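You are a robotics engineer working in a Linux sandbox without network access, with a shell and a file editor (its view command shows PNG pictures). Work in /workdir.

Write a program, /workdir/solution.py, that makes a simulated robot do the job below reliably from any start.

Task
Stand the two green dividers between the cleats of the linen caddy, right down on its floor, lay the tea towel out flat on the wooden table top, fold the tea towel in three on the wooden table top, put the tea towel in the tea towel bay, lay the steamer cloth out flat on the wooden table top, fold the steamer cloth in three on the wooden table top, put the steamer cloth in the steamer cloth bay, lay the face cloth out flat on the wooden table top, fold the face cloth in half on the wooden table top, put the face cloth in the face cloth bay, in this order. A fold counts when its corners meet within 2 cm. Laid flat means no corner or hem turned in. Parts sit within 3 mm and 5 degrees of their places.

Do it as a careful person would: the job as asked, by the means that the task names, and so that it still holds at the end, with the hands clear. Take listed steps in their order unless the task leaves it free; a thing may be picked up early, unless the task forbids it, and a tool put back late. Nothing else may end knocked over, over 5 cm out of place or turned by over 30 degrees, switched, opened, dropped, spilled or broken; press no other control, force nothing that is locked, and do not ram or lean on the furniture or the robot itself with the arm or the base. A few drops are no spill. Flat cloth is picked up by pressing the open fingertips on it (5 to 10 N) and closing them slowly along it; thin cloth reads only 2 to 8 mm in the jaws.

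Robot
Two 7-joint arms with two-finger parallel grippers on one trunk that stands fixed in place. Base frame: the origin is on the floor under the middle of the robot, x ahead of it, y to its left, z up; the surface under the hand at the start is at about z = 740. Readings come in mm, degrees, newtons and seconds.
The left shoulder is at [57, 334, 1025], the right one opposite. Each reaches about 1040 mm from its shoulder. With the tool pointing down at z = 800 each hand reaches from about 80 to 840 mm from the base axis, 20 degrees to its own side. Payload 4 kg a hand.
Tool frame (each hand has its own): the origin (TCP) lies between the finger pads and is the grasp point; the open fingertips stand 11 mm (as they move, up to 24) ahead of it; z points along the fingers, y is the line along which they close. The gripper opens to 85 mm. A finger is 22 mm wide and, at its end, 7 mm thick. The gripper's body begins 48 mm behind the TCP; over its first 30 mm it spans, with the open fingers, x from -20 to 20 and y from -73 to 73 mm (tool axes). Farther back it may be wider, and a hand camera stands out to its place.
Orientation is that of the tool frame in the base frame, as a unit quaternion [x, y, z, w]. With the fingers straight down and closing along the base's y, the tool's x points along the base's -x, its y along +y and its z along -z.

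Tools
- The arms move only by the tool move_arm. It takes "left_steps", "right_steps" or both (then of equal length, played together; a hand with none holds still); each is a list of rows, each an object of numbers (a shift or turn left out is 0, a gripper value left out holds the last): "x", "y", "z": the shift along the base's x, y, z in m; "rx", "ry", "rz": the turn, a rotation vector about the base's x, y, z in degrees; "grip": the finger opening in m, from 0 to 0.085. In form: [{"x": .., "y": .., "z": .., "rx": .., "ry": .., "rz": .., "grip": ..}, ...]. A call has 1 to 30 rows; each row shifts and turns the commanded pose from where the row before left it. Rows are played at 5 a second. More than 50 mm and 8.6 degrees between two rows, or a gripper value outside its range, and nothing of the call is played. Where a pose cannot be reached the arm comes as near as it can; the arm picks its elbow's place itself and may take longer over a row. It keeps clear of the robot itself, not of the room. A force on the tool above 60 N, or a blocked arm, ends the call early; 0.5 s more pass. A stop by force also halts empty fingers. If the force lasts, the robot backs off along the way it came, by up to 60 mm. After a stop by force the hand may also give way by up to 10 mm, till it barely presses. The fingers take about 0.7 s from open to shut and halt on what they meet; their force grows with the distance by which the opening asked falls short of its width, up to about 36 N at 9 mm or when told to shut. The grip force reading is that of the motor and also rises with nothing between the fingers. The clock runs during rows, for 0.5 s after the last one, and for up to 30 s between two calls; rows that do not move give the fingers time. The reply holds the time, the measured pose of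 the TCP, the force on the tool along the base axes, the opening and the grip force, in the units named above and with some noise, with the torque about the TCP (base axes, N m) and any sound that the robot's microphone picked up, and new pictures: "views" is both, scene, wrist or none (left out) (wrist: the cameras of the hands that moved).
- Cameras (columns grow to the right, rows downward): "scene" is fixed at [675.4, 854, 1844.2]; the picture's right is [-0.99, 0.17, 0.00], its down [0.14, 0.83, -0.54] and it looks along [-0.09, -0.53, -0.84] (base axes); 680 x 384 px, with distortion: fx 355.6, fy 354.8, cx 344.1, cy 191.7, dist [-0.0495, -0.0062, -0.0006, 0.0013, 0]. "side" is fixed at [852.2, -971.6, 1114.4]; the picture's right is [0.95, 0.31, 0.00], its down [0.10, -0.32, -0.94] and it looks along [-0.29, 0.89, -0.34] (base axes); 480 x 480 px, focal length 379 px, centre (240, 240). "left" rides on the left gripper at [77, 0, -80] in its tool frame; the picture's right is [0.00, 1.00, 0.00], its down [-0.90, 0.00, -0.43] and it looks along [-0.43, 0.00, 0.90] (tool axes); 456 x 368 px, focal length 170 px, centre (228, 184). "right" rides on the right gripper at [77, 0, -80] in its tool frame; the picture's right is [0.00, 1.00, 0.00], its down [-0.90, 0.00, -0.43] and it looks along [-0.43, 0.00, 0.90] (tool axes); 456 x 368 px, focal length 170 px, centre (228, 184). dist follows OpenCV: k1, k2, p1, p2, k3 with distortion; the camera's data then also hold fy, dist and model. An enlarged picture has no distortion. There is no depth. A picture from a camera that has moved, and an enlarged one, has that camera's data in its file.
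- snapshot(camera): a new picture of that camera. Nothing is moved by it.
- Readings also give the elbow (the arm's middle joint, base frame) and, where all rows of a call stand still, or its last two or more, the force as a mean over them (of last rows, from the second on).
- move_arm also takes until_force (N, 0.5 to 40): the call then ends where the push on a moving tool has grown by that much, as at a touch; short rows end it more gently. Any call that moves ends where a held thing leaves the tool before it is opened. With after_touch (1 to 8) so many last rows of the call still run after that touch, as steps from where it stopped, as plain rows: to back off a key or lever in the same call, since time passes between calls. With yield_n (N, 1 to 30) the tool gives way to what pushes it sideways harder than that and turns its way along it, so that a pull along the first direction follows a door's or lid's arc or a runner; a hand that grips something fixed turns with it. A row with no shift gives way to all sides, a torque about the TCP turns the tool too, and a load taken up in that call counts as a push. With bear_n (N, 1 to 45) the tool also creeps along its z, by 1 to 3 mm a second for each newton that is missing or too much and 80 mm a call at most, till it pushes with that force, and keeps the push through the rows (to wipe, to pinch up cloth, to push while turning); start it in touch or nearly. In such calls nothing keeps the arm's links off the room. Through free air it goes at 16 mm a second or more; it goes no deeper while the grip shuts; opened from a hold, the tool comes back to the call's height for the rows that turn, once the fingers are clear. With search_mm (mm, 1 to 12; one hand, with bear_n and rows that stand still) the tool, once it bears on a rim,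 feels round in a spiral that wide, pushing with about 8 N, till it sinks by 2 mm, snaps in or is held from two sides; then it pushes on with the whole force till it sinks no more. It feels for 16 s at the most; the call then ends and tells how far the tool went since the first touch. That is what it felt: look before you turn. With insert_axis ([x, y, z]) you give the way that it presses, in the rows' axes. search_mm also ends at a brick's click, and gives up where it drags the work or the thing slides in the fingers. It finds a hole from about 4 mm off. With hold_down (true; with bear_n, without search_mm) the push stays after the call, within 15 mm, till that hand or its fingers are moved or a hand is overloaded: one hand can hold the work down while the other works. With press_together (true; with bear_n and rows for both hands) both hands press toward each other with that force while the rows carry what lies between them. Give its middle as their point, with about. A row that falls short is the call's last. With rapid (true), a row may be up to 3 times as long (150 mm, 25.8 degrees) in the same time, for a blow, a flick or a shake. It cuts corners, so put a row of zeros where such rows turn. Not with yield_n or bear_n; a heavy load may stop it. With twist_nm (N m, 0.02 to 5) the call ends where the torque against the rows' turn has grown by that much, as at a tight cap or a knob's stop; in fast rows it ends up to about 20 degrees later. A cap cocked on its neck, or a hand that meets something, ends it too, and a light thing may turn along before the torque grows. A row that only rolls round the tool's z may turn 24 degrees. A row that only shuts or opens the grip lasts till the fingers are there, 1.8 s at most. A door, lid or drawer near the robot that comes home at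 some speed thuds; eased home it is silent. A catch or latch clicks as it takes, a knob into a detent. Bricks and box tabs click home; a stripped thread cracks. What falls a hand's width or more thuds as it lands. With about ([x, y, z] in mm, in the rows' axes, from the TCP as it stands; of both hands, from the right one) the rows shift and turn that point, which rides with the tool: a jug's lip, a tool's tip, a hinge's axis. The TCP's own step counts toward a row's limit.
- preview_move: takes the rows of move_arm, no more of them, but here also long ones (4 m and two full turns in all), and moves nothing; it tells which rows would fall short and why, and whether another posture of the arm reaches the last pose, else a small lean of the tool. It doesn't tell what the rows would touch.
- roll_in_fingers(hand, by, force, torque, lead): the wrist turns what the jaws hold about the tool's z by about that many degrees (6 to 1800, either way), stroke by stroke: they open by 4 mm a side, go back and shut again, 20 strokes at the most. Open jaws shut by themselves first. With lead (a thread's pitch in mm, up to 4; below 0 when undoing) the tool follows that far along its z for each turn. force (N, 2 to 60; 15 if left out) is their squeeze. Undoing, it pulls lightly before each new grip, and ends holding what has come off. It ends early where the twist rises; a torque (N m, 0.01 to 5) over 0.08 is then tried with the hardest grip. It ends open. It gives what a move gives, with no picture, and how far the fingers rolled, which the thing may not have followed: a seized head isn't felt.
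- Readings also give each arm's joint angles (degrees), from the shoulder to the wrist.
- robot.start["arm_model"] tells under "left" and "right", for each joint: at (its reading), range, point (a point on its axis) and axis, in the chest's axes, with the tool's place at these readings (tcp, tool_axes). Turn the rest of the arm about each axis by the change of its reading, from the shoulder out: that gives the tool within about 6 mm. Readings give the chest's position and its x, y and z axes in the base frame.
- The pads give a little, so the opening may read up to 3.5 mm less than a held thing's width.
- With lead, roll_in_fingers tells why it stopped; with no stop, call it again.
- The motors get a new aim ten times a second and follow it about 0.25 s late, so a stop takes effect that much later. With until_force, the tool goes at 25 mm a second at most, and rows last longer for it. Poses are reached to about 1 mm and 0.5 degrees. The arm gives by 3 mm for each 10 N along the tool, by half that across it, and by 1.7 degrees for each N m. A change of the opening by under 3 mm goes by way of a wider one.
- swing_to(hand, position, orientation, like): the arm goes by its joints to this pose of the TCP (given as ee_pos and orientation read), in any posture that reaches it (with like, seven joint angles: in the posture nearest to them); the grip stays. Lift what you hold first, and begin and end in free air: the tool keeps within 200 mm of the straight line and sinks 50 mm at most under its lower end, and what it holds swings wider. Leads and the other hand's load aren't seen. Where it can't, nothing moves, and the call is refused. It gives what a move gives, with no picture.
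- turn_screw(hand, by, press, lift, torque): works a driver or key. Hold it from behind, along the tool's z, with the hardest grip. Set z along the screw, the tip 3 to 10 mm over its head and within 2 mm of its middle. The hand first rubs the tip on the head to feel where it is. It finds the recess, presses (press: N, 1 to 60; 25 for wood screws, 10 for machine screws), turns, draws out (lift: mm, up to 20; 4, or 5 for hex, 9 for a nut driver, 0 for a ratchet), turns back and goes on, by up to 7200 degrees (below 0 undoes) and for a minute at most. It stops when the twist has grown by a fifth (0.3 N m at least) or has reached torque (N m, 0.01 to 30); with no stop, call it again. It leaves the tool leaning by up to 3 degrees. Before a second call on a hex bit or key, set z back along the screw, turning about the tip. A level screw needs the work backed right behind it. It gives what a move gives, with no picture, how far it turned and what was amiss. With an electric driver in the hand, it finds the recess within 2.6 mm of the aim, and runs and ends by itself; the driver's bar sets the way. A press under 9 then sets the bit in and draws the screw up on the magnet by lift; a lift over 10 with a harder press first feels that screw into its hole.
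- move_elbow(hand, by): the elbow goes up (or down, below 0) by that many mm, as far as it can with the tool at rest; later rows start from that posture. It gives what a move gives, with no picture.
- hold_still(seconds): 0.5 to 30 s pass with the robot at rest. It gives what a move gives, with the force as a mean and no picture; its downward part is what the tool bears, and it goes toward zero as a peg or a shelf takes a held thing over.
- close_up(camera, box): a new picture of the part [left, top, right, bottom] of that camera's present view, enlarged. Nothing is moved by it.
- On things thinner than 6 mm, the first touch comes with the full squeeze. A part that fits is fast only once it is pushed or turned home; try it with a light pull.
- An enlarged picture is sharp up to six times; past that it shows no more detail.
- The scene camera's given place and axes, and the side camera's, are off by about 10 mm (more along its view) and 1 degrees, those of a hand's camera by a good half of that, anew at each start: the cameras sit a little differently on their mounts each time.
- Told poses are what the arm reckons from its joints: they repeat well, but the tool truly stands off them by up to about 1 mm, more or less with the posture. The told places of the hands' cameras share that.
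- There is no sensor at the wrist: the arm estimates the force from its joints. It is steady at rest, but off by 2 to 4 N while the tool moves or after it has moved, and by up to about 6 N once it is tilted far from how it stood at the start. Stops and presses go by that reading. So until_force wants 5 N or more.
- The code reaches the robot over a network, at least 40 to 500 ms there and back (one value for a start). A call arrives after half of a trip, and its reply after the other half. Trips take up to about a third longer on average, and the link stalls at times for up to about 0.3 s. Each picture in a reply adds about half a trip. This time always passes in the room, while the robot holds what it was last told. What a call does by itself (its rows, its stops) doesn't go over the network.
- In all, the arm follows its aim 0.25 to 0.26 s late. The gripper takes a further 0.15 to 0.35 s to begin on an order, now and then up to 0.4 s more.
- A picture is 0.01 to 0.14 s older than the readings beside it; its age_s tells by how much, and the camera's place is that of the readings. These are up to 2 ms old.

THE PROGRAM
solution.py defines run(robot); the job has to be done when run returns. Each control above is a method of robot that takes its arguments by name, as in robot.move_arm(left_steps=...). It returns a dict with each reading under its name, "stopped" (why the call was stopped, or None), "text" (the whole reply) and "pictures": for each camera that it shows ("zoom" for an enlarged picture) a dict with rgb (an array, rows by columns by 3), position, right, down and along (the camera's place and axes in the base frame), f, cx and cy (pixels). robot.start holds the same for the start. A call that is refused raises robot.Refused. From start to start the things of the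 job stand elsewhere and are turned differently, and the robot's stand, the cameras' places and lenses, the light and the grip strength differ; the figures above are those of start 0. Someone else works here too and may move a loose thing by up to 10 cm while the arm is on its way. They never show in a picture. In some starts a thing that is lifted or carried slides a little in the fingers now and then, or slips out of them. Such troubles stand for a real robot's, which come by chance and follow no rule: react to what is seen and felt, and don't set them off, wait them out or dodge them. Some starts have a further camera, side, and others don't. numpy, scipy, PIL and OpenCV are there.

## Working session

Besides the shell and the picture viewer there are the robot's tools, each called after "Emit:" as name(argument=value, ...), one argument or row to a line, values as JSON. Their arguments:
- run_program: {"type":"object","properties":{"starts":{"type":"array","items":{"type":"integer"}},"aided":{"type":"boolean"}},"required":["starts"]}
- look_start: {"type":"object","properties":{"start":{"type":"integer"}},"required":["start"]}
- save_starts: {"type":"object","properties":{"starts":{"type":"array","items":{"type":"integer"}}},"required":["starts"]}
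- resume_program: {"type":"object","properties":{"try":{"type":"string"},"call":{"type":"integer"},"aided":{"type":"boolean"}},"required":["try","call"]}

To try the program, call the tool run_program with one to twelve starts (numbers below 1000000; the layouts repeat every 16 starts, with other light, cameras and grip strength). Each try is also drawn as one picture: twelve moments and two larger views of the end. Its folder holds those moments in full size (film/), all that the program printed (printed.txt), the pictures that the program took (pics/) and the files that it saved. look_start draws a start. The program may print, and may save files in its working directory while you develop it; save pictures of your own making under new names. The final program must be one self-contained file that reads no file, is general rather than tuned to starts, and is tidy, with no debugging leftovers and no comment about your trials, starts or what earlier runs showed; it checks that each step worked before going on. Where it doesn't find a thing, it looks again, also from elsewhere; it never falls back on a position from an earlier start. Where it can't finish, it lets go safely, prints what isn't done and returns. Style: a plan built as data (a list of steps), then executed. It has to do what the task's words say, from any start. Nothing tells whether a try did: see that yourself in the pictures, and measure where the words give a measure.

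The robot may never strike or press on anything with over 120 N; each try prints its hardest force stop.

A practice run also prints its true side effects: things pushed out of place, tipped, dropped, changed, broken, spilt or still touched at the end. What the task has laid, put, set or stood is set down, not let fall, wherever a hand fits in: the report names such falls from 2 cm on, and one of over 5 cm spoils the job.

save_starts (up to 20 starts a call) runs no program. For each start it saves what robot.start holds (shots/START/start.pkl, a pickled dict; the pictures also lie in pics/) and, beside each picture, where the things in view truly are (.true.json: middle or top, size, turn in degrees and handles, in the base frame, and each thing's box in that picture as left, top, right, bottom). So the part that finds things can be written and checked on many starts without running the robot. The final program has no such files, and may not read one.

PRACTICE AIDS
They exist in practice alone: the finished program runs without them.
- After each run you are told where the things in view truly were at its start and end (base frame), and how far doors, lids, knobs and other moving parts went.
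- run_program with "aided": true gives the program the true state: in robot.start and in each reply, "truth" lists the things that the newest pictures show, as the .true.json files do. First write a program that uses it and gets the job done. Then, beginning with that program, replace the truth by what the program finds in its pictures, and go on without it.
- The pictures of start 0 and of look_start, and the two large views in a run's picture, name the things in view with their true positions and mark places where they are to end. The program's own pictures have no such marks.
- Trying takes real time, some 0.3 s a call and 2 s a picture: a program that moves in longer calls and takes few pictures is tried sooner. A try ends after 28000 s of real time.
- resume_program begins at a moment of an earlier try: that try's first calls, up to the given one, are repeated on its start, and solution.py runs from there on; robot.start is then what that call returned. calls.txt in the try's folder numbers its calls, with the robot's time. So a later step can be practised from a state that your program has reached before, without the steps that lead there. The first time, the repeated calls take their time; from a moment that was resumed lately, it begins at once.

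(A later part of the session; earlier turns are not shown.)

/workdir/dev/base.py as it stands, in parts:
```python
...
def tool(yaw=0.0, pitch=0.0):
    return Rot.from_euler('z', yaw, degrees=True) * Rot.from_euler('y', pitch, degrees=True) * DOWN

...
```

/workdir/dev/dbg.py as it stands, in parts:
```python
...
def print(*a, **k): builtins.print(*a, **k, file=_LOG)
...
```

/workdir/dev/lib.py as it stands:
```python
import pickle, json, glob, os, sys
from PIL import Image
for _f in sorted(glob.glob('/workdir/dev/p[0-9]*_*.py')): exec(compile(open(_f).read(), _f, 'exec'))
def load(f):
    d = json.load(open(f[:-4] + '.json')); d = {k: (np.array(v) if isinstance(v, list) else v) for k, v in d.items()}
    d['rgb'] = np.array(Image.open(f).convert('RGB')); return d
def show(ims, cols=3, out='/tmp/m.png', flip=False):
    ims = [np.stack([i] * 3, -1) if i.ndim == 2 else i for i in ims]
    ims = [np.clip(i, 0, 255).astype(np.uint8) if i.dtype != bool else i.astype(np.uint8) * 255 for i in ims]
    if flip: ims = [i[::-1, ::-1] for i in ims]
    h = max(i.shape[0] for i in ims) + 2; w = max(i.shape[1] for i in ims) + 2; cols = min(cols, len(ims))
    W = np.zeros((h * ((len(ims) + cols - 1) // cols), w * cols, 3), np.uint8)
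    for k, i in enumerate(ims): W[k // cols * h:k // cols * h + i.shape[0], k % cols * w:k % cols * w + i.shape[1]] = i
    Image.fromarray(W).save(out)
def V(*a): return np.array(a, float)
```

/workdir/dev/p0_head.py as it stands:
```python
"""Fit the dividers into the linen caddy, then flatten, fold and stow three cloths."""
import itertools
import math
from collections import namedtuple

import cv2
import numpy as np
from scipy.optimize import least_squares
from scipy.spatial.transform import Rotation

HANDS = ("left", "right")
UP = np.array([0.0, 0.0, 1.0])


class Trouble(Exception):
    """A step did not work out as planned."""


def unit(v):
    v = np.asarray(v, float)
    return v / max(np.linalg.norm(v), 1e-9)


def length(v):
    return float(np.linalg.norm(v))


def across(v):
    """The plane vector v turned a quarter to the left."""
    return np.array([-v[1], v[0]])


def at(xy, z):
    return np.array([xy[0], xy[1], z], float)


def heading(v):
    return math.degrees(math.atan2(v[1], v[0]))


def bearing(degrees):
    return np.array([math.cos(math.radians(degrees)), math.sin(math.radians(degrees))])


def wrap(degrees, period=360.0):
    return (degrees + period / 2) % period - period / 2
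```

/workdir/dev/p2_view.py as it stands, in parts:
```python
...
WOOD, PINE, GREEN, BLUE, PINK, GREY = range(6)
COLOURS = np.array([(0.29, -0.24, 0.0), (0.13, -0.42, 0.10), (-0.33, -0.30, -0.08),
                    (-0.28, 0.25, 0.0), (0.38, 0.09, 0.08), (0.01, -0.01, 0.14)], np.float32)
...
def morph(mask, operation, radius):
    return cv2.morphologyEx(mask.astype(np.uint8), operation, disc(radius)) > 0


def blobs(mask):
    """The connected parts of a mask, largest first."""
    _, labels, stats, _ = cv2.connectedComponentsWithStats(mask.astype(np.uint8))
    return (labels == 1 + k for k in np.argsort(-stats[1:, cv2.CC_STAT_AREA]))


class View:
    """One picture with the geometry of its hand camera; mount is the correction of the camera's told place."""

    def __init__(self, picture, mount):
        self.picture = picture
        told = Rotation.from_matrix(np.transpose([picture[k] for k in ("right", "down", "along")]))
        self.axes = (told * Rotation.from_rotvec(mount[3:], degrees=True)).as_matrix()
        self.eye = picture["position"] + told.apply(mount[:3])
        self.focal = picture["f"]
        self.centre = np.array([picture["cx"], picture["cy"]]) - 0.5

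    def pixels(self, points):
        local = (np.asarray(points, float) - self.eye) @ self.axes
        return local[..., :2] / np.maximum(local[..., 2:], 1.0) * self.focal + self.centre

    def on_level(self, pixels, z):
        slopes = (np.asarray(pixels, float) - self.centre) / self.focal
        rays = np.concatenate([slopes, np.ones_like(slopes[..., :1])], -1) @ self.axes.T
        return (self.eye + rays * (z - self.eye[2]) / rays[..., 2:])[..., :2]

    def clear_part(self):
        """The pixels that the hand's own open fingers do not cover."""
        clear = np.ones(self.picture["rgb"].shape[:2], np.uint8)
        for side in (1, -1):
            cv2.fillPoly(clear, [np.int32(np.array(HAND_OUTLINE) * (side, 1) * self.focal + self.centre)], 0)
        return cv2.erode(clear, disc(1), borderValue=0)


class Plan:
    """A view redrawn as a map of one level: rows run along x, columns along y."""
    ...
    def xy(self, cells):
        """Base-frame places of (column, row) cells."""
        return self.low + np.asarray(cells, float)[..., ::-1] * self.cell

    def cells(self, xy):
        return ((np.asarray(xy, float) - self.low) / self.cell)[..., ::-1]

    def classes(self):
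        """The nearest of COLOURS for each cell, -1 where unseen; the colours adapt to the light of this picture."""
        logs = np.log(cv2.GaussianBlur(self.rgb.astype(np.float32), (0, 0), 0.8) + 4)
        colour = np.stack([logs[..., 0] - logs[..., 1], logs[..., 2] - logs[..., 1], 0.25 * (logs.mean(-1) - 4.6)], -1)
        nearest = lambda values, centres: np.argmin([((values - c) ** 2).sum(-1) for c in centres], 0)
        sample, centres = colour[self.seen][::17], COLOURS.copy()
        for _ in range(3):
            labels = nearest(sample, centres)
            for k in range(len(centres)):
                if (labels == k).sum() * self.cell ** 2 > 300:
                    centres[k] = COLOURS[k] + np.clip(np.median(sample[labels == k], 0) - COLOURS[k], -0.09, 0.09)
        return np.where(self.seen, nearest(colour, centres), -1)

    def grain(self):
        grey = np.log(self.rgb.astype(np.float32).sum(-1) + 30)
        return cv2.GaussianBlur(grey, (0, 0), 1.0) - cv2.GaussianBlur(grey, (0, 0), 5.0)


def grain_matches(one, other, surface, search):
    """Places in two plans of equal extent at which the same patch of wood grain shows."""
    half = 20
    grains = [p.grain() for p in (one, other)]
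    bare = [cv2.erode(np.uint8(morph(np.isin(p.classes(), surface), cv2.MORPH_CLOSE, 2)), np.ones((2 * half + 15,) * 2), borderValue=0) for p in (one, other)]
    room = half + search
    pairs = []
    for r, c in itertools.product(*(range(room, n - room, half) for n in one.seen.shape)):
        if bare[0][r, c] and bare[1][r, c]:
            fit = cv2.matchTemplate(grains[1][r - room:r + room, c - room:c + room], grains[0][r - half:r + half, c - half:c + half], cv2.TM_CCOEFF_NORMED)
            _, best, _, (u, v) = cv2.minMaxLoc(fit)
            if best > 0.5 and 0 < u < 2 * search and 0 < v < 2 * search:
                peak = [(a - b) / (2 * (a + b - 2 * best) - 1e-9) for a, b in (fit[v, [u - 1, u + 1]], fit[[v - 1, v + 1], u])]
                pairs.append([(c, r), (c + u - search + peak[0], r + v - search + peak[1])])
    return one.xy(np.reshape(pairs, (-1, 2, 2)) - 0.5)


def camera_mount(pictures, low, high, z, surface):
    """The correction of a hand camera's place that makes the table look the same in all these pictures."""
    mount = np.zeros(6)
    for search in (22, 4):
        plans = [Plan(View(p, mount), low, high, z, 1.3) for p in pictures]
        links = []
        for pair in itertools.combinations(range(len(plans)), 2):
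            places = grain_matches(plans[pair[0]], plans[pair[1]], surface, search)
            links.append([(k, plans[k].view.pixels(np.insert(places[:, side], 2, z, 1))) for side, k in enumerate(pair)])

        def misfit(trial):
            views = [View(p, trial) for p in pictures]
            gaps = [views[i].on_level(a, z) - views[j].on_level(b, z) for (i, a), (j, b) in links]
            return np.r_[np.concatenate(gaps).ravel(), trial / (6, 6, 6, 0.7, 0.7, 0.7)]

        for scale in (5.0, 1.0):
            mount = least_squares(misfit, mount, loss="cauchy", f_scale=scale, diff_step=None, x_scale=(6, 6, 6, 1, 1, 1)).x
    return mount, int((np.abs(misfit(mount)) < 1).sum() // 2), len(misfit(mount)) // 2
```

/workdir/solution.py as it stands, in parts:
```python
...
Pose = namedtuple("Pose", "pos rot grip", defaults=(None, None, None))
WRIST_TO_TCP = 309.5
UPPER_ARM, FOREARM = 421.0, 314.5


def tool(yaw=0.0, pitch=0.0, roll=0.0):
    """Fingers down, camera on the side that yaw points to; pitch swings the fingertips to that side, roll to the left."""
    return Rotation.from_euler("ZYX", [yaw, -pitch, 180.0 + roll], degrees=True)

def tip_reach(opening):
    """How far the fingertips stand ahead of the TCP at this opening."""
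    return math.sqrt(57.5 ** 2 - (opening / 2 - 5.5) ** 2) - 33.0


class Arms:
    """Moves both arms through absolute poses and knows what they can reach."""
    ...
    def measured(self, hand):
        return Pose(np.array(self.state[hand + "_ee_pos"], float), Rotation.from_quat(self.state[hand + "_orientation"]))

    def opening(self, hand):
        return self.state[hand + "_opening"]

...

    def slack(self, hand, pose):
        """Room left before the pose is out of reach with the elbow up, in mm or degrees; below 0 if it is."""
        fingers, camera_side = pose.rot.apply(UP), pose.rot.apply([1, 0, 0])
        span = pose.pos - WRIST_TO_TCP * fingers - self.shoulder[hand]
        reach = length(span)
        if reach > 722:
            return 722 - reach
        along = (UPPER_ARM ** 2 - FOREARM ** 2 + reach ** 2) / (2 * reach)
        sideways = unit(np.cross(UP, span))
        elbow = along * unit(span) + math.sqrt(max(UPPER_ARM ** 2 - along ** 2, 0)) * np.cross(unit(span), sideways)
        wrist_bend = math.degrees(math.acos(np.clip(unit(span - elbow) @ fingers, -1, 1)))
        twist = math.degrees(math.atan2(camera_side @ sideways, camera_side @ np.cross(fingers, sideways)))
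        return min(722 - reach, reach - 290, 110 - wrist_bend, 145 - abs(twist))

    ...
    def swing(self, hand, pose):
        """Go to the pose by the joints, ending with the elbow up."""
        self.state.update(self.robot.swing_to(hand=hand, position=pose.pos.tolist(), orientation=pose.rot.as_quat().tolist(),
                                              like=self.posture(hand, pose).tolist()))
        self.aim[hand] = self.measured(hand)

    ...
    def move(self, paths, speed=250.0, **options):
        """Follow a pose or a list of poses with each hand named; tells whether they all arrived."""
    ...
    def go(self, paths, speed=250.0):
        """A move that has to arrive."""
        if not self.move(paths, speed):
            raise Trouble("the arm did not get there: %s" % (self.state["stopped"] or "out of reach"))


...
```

```bash
cd /workdir; python3 - <<'EOF'
s=open('dev/p1_arms.py').read()
s=s.replace('''UPPER_ARM, FOREARM = 421.0, 314.5
''','''UPPER_ARM, FOREARM = 421.0, 314.5
TIP = 24.0
HAND_BALLS = np.array([(0, 20, -2, 20), (0, -20, -2, 20), (0, 34, -55, 32), (0, -34, -55, 32), (0, 0, -120, 50), (82, 0, -85, 30),
                       (60, 0, -185, 36), (-55, 0, -125, 30), (0, 0, -200, 50), (0, 0, -310, 60)], float)
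''')
s=s.replace('''def tip_reach(opening):
    """How far the fingertips stand ahead of the TCP at this opening."""
    return math.sqrt(57.5 ** 2 - (opening / 2 - 5.5) ** 2) - 33.0
''','''def yaw_of(pose):
    return heading(pose.rot.apply([0, -1, 0])) - 90


def tips_of(pose):
    return pose.pos + TIP * pose.rot.apply(UP)


def raised(pose, height, grip=None):
    return Pose(pose.pos + height * UP, pose.rot, grip)


def between(start, end, share):
    turn = (end.rot * start.rot.inv()).as_rotvec()
    return Pose(start.pos + share * (end.pos - start.pos), Rotation.from_rotvec(share * turn) * start.rot)


def balls(pose):
    """Centres of the balls that enclose a hand."""
    return pose.pos + pose.rot.apply(HAND_BALLS[:, :3])


def hand_gap(one, other):
    radii = HAND_BALLS[:, 3]
    return float((np.linalg.norm(balls(one)[:, None] - balls(other), axis=-1) - radii[:, None] - radii).min())


def path_gap(one, other):
    """The least room between two hands that run through these poses in step."""
    return min(hand_gap(between(*a, share), between(*b, share))
               for a, b in zip(itertools.pairwise(one), itertools.pairwise(other)) for share in (0.25, 0.5, 0.75, 1.0))
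''')
s=s.replace("min(722 - reach, reach - 290, 110 - wrist_bend, 145 - abs(twist))","min(715 - reach, reach - 265, 108 - wrist_bend, 145 - abs(twist))").replace("if reach > 722:\n            return 722 - reach","if reach > 715:\n            return 715 - reach")
s=s.replace('''    def slack(self''','''    def azimuth(self, hand, place):
        return heading(place[:2] - self.shoulder[hand][:2])

    def slack(self''')
open('dev/p1_arms.py','w').write(s)
s=open('dev/p2_view.py').read()
s=s.replace('''    def classes(self):
        """The nearest of COLOURS for each cell, -1 where unseen; the colours adapt to the light of this picture."""
        logs = np.log(cv2.GaussianBlur(self.rgb.astype(np.float32), (0, 0), 0.8) + 4)
        colour = np.stack([logs[..., 0] - logs[..., 1], logs[..., 2] - logs[..., 1], 0.25 * (logs.mean(-1) - 4.6)], -1)
        nearest = lambda values, centres: np.argmin([((values - c) ** 2).sum(-1) for c in centres], 0)
        sample, centres = colour[self.seen][::17], COLOURS.copy()
''','''    def places(self, mask):
        return self.xy(np.argwhere(mask)[:, ::-1])

    def inside(self, polygon):
        return cv2.fillPoly(np.zeros(self.seen.shape, np.uint8), [np.int32(np.round(self.cells(polygon)))], 1) > 0

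    def sample(self, image, xy):
        return cv2.remap(image.astype(np.float32), self.cells(xy).astype(np.float32), None, cv2.INTER_LINEAR)

    @cached_property
    def classes(self):
        """The nearest of COLOURS for each cell, -1 where unseen; the colours adapt to the light of this picture."""
        logs = np.log(cv2.GaussianBlur(self.rgb.astype(np.float32), (0, 0), 0.8) + 4)
        colour = np.stack([logs[..., 0] - logs[..., 1], logs[..., 2] - logs[..., 1], 0.25 * (logs.mean(-1) - 4.6)], -1)
        sample, centres = colour[self.seen][::17], COLOURS.copy()
''').replace("p.classes()","p.classes")
s=s.replace('''class View:''','''def nearest(values, centres):
    return np.argmin([((values - centre) ** 2).sum(-1) for centre in centres], 0)


class Box(namedtuple("Box", "centre angle size")):
    """A rectangle on the table; its first size runs along the heading angle."""

    def point(self, local):
        along = bearing(self.angle)
        return self.centre + np.asarray(local, float) @ [along, across(along)]

    def local(self, xy):
        along = bearing(self.angle)
        return (xy - self.centre) @ np.transpose([along, across(along)])

    def corners(self, margin=0.0):
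        return self.point(np.array([(-1, -1), (1, -1), (1, 1), (-1, 1)]) * (np.array(self.size) / 2 + margin))


class View:''')
s=s.replace('''    def grain(self):''','''    def fit(self, image, box, patches, reaches):
        """Shift and turn a box until its patches (middle, size) frame bright parts of the image; also tells the share that fits."""
        points, normals = [], []
        for (middle, size), axis, side in itertools.product(patches, (0, 1), (-1, 1)):
            normal = side * np.eye(2)[axis]
            for share in np.linspace(-0.35, 0.35, 9):
                points.append(middle + (normal / 2 + share * np.eye(2)[1 - axis]) * size)
                normals.append(normal)
        points, normals = np.array(points), np.array(normals)
        terms = np.c_[normals, np.radians(points[:, 0] * normals[:, 1] - points[:, 1] * normals[:, 0]), np.ones(len(points))]
        for reach in reaches:
            steps = np.arange(-reach, reach + 0.1, 0.5)
            profiles = self.sample(cv2.GaussianBlur(image.astype(np.float32), (0, 0), 1.0), box.point(points[:, None] + steps[:, None] * normals[:, None]))
            fall = -np.gradient(profiles, axis=1)
            weights = np.maximum(fall - 0.6 * fall.max(1, keepdims=True), 0) + 1e-9
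            offsets = weights @ steps / weights.sum(1)
            result = least_squares(lambda change: terms @ change - offsets, np.zeros(4), loss="soft_l1", f_scale=0.5)
            box = box._replace(centre=box.point(result.x[:2]), angle=box.angle + result.x[2])
        return box, float(np.mean(np.abs(result.fun) < 1.2))

    def grain(self):''')
s=s.replace('''    return mount, int((np.abs(misfit(mount)) < 1).sum() // 2), len(misfit(mount)) // 2''','''    if (np.abs(misfit(mount)) < 1).sum() < 120:
        raise Trouble("too little of the table shows to true the hand camera on it")
    return mount''').replace("diff_step=None, ","")
open('dev/p2_view.py','w').write(s)
s=open('dev/p0_head.py').read()
s=s.replace("from collections import namedtuple\n","from collections import namedtuple\nfrom functools import cached_property\n")
open('dev/p0_head.py','w').write(s)
EOF
cat > dev/p3_bench.py <<'EOF'


# ---------------------------------------------------------------- the table and the caddy

CADDY_SIZE, CADDY_FLOOR = (481.0, 316.0), 6.0
LABELS = [(np.array([along, 0.0]), np.array([32.0, 150.0])) for along in (-149.3, 3.6, 153.1)]
ROOM = ((130.0, -620.0), (1100.0, 1020.0))
COUNTER_CORNER = (35.0, 260.0)


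def find_table(plans):
    """The near right and far left corners of the wooden top in plans of equal extent."""
    wood = np.sum([p.classes == WOOD for p in plans], 0) > 0.5 * np.sum([p.seen for p in plans], 0)
    top = next(blobs(morph(wood, cv2.MORPH_OPEN, 4)), None)
    if top is None or top.sum() * plans[0].cell ** 2 < 1e5:
        raise Trouble("no wooden table top in view")
    rows, columns = (np.flatnonzero(top.sum(axis) * plans[0].cell > 70) for axis in (1, 0))
    return plans[0].xy((columns[0], rows[0])), plans[0].xy((columns[-1], rows[-1]))


def find_caddy(view, z):
    """The caddy, placed by the three white labels on its floor; None if they do not show."""
    plan = Plan(view, *ROOM, z + CADDY_FLOOR, 3.0)
    white, pine = (np.float32(plan.classes == colour) for colour in (GREY, PINE))
    best = (0.0, None)
    for angle in range(-18, 19, 3):
        label, border = np.zeros((2, 151, 151), np.float32)
        for middle, size in LABELS:
            patch = Box(Box(np.zeros(2), angle, CADDY_SIZE).point(middle), angle, size)
            for stencil, margin in ((label, 0), (border, 15)):
                cv2.fillPoly(stencil, [np.int32(patch.corners(margin)[:, ::-1] / plan.cell + 75.5)], 1)
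        border -= label
        score = cv2.filter2D(white, -1, label / label.sum()) * cv2.filter2D(pine, -1, border / border.sum())
        _, peak, _, cell = cv2.minMaxLoc(score)
        if peak > best[0]:
            best = (peak, Box(plan.xy(cell), angle, CADDY_SIZE))
    if best[0] < 0.25:
        return None
    plan = Plan(view, best[1].centre - 240, best[1].centre + 240, z + CADDY_FLOOR, 0.8)
    caddy, share = plan.fit(plan.rgb[..., 2], best[1], LABELS, (7, 4, 3))
    return caddy if share > 0.55 else None


class Bench:
    """Knows the table and the caddy, and takes the hands and their cameras about over them."""

    def __init__(self, robot):
        self.robot = robot
        self.arms = Arms(robot)
        self.mount = {hand: np.zeros(6) for hand in HANDS}
        self.z = 740.0
        self.low, self.high = np.array(ROOM)
        self.caddy = None

    def stance(self, hand, tips, yaw, grip=None, level=False):
        """The most upright pose with the fingertips here, or None; level keeps both tips equally high."""
        axis = at(across(bearing(yaw if level else self.arms.azimuth(hand, tips))), 0)
        for lean in sorted(range(-32, 33 if tips[2] < self.z + 60 else 57, 4), key=abs):
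            rot = Rotation.from_rotvec(-lean * axis, degrees=True) * tool(yaw)
            pose = Pose(tips + 11 * abs(math.sin(math.radians(lean))) * UP - TIP * rot.apply(UP), rot, grip)
            if self.arms.slack(hand, pose) > 0 and self.clear(pose):
                return pose
        return None

    def clear(self, pose):
        """Whether the hand's body stays off the table and off the counter at the table's near left corner."""
        (x, y, z), radius = balls(pose)[2:].T, HAND_BALLS[2:, 3]
        at_counter = (x - radius < self.low[0] + COUNTER_CORNER[0]) & (y + radius > self.high[1] - COUNTER_CORNER[1])
        return not np.any(at_counter & (z - radius < self.z + 260) | (z - radius < self.z + 15))

    def approach(self, hand, goal, height):
        """Waypoints from where the hand is, not lower than this height on the way, to the goal."""
        start = self.arms.aim[hand]
        height = min(height, max(start.pos[2], goal.pos[2]) + length((goal.pos - start.pos)[:2]) / 2)
        first = raised(start, max(height - start.pos[2], 0))
        last = raised(goal, max(height - goal.pos[2], 0), goal.grip)
        twists = [wrap(yaw_of(p) - self.arms.azimuth(hand, p.pos)) for p in (start, goal)]
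        middle = between(first, last, 0.5)
        if abs(twists[0] - twists[1]) > 140 or self.arms.slack(hand, middle) < 0:
            tips = tips_of(middle)
            middle = self.stance(hand, tips, self.arms.azimuth(hand, tips) + np.mean(twists)) or middle
        return [start, first, middle._replace(grip=goal.grip), last, goal]

    def travel(self, goals, height=120.0):
        """Take hands through free air to these poses, together or in turn so that they keep apart."""
        routes = {hand: self.approach(hand, goal, self.z + height) for hand, goal in goals.items()}
        for order in ([list(goals)], [[h] for h in goals], [[h] for h in reversed(goals)]):
            now, gaps = dict(self.arms.aim), []
            for group in order:
                gaps.append(path_gap(*(routes[h] if h in group else [now[h]] * 5 for h in HANDS)))
                now.update({h: goals[h] for h in group})
            if min(gaps) > min(0.0, hand_gap(*self.arms.aim.values())):
                for group in order:
                    self.arms.go({hand: routes[hand][1:] for hand in group})
                return
        if all(length(self.arms.aim[h].pos - self.rest(h).pos) < 10 for h in HANDS):
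            raise Trouble("the hands would meet")
        self.arms.go({hand: self.approach(hand, self.rest(hand), self.z + height)[1:] for hand in HANDS})
        self.travel(goals, height)

    def rest(self, hand):
        """A pose in which the hand is out of the other's way."""
        side = self.caddy.centre[1] + (-20 if hand == "right" else 680)
        return Pose(np.array([self.caddy.centre[0] - 40, side, self.z + 230]), tool(0, 10))

    def camera_over(self, hand, xy, height, yaw=0.0, pitch=5.0):
        """A pose near that pitch with the hand's camera this high over a place."""
        for nudge in (0, 40, 80, 120, 160, 220):
            eye = at(xy - nudge * bearing(self.arms.azimuth(hand, xy)), self.z + height)
            for change in (0, 8, -8, 16):
                rot = tool(yaw, pitch + change)
                pose = Pose(eye - rot.apply([77, 0, -80]), rot, 85.0)
                if self.arms.slack(hand, pose) > 0 and self.clear(pose):
                    return pose
        raise Trouble("no place to look from")

    def view(self, hand, around=None):
        """A new picture of the hand's camera, enlarged to these points if any are given."""
        if around is None:
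            return View(self.robot.snapshot(camera=hand)["pictures"][hand], self.mount[hand])
        pose = self.arms.measured(hand)
        slopes = (around - pose.pos - pose.rot.apply([77, 0, -80])) @ pose.rot.apply([(0, 1, 0), (-0.9, 0, -0.43), (-0.43, 0, 0.9)]).T
        pixels = slopes[:, :2] / slopes[:, 2:] * 170 + (228, 184)
        half = min(max(np.ptp(pixels, axis=0) / (456, 368)) / 2 + 0.02, 0.5) * np.array([456, 368])
        middle = np.clip((pixels.min(0) + pixels.max(0)) / 2, half, (456, 368) - half)
        box = [round(v) for v in (*(middle - half), *(middle + half))]
        return View(self.robot.close_up(camera=hand, box=box)["pictures"]["zoom"], self.mount[hand])

    def survey(self):
        """Find the table and the caddy, and true each hand camera on pictures from several sides."""
        starts = {"left": (520, 400), "right": (520, -250)}
        for hand in HANDS:
            self.arms.swing(hand, Pose(at(starts[hand], self.z + 390), tool(0, 18)))
        views = {hand: [self.view(hand)] for hand in HANDS}
        self.low, self.high = find_table([Plan(views[h][0], *ROOM, self.z, 4.0) for h in HANDS])
        self.caddy = find_caddy(views["right"][0], self.z) or self.search_caddy()
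        centres = {"left": self.caddy.centre + (20, 640), "right": self.caddy.centre}
        for offset, height, yaw, pitch in (((20, 60), 330, 75, 15), ((-90, 0), 300, 0, 25), ((70, -60), 310, -75, 15)):
            self.travel({hand: self.camera_over(hand, centres[hand] + offset, height, yaw, pitch) for hand in HANDS})
            for hand in HANDS:
                views[hand].append(self.view(hand))
        self.feel_table(Plan(views["left"][2], self.low, self.high, self.z, 4.0))
        floor = self.caddy.corners(20)
        areas = {"left": (self.low + (0, 330), self.high, self.z, (WOOD,)),
                 "right": (floor.min(0), floor.max(0), self.z + CADDY_FLOOR, (PINE, GREY))}
        for hand in HANDS:
            self.mount[hand] = camera_mount([v.picture for v in views[hand]], *areas[hand])
        self.low, self.high = find_table([Plan(View(v.picture, self.mount[h]), *ROOM, self.z, 4.0) for h in HANDS for v in views[h]])
        return View(views["right"][0].picture, self.mount["right"])

    def feel_table(self, plan):
        """Touch a bare spot of the table to learn its height."""
        room = cv2.distanceTransform(np.pad(np.uint8(plan.classes == WOOD), 1), cv2.DIST_L2, 3)[1:-1, 1:-1] * plan.cell
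        spots = plan.places(room > min(70, 0.8 * room.max()))
        spot = spots[np.argmin(np.linalg.norm(spots - self.arms.aim["left"].pos[:2], axis=1))]
        above = self.stance("left", at(spot, self.z + 22), yaw_of(self.arms.aim["left"]), 0.0)
        self.travel({"left": above})
        if self.arms.move({"left": raised(above, -50)}, 25, until_force=7):
            raise Trouble("the table is not where it seemed")
        self.z = tips_of(self.arms.measured("left"))[2] - above.pos[2] + self.z + 22 - TIP * above.rot.apply(UP)[2] * -1 if False else tips_of(self.arms.measured("left"))[2]
        self.arms.go({"left": raised(above, 150)})

    def search_caddy(self):
        """Look for the caddy with the right hand, from more than one place if need be."""
        first = self.caddy.centre if self.caddy else np.array([560.0, -200.0])
        for offset, height, yaw in (((0, 0), 340, 90), ((0, 0), 450, 0), ((0, 120), 480, 0), ((0, -120), 480, 0)):
            self.travel({"right": self.camera_over("right", first + offset, height, yaw, 8)})
            caddy = find_caddy(self.view("right"), self.z)
            if caddy:
                return caddy
        raise Trouble("the caddy is not to be found")
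EOF
python3 - <<'EOF'
s=open('/workdir/dev/p3_bench.py').read()
s=s.replace('''tips_of(self.arms.measured("left"))[2] - above.pos[2] + self.z + 22 - TIP * above.rot.apply(UP)[2] * -1 if False else ''','')
open('/workdir/dev/p3_bench.py','w').write(s)
EOF
cat > /tmp/c4.py <<'EOF'
exec(open('/workdir/dev/lib.py').read())
import time
M=pickle.load(open('/tmp/mounts.pkl','rb'))
for s in (0,1,2,3,4,5,6,9,26,27,28,29):
    log,truth=pickle.load(open(f'runs/004_start{s}/cal.pkl','rb'))
    C=np.array(truth['linen caddy'][0]['centre']); T=np.array(truth['wooden table top'][0]['top'])
    t=time.process_time()
    lo,hi=find_table([Plan(View(l[3],np.zeros(6)),*ROOM,740,4.) for l in log[:2]])
    lo2,hi2=find_table([Plan(View(l[3],M[s,l[0]]),*ROOM,740,4.) for l in log[:8]])
    out=[]
    for k in (1,3,5,7):
        c=find_caddy(View(log[k][3],M[s,'right']),740.)
        out.append(None if c is None else np.round(np.r_[c.centre-C[:2],c.angle],2).tolist())
    print(s,lo-T[:2]+(337,590),hi-T[:2]-(337,590),lo2-T[:2]+(337,590),hi2-T[:2]-(337,590),out,round(time.process_time()-t,1))
EOF
python3 /tmp/c4.py
```

```text
0 [-8. -4.] [-54.  12.] [-8. -4.] [2. 4.] [[0.33, -0.82, 0.09], [-0.06, -0.88, 0.08], [0.13, -0.91, 0.07], [0.16, -0.91, 0.04]] 1.2
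1 [ 2. -6.] [-4.  2.] [ -6. -10.] [4. 6.] [[0.08, -0.11, -0.05], [0.45, -0.15, -0.08], [0.52, -0.02, -0.08], [0.64, -0.16, -0.08]] 1.2
2 [-12.  -4.] [6. 8.] [-12.  -8.] [6. 4.] [[0.18, 0.69, 0.43], [-0.18, 0.9, 0.38], [0.31, 1.08, 0.2], [0.56, 0.64, 0.32]] 1.2
3 [  4. -12.] [-54.   0.] [-8. -4.] [2. 4.] [[-0.29, 0.47, 0.16], [-0.78, 0.61, 0.13], [-0.5, 0.62, 0.16], [-0.49, 0.45, 0.16]] 1.2
4 [-12.   0.] [-54.  24.] [-12.  -4.] [6. 8.] [[0.92, -0.72, 0.36], [1.03, -0.66, 0.38], [0.86, -0.75, 0.39], [0.89, -0.61, 0.37]] 1.2
5 [-2. -2.] [  0. -10.] [-6. -6.] [4. 6.] [[0.02, -0.06, 0.22], [-0.17, -0.33, 0.1], [0.21, -0.2, 0.19], [0.21, -0.41, 0.17]] 1.2
6 [-12. 324.] [-54.  12.] [ -8. 352.] [6. 8.] [[-0.62, 0.5, -0.36], [-0.63, 0.44, -0.26], [-0.77, 0.47, -0.3], [-0.52, 0.53, -0.26]] 1.3
9 [-4. -8.] [-50.  12.] [-8. 12.] [6. 4.] [[1.41, 0.7, -0.06], [1.2, 0.65, -0.03], [1.35, 0.59, -0.08], [1.56, 0.69, -0.01]] 1.2
26 [-28.  -8.] [2. 8.] [-12.  -4.] [2. 8.] [[-1.0, 0.0, 0.25], [-1.34, 0.09, 0.26], [-1.04, 0.16, 0.25], [-1.0, 0.03, 0.15]] 1.2
27 [-12. -16.] [10.  0.] [-12. -12.] [6. 4.] [[0.07, -0.65, -0.12], [0.08, -1.19, -0.04], [0.27, -1.02, -0.04], [0.45, -0.98, -0.05]] 1.3
28 [ -4. -12.] [-54.   8.] [-8. 12.] [2. 8.] [[0.19, -0.09, 0.37], [-0.15, 0.02, 0.16], [0.06, -0.03, 0.22], [0.08, -0.14, 0.22]] 1.1
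29 [ -6. -10.] [-4. 10.] [-6. -6.] [8. 6.] [[0.1, -0.33, 0.12], [0.01, -0.26, 0.14], [0.14, -0.38, 0.1], [0.18, -0.47, -0.02]] 1.3
```

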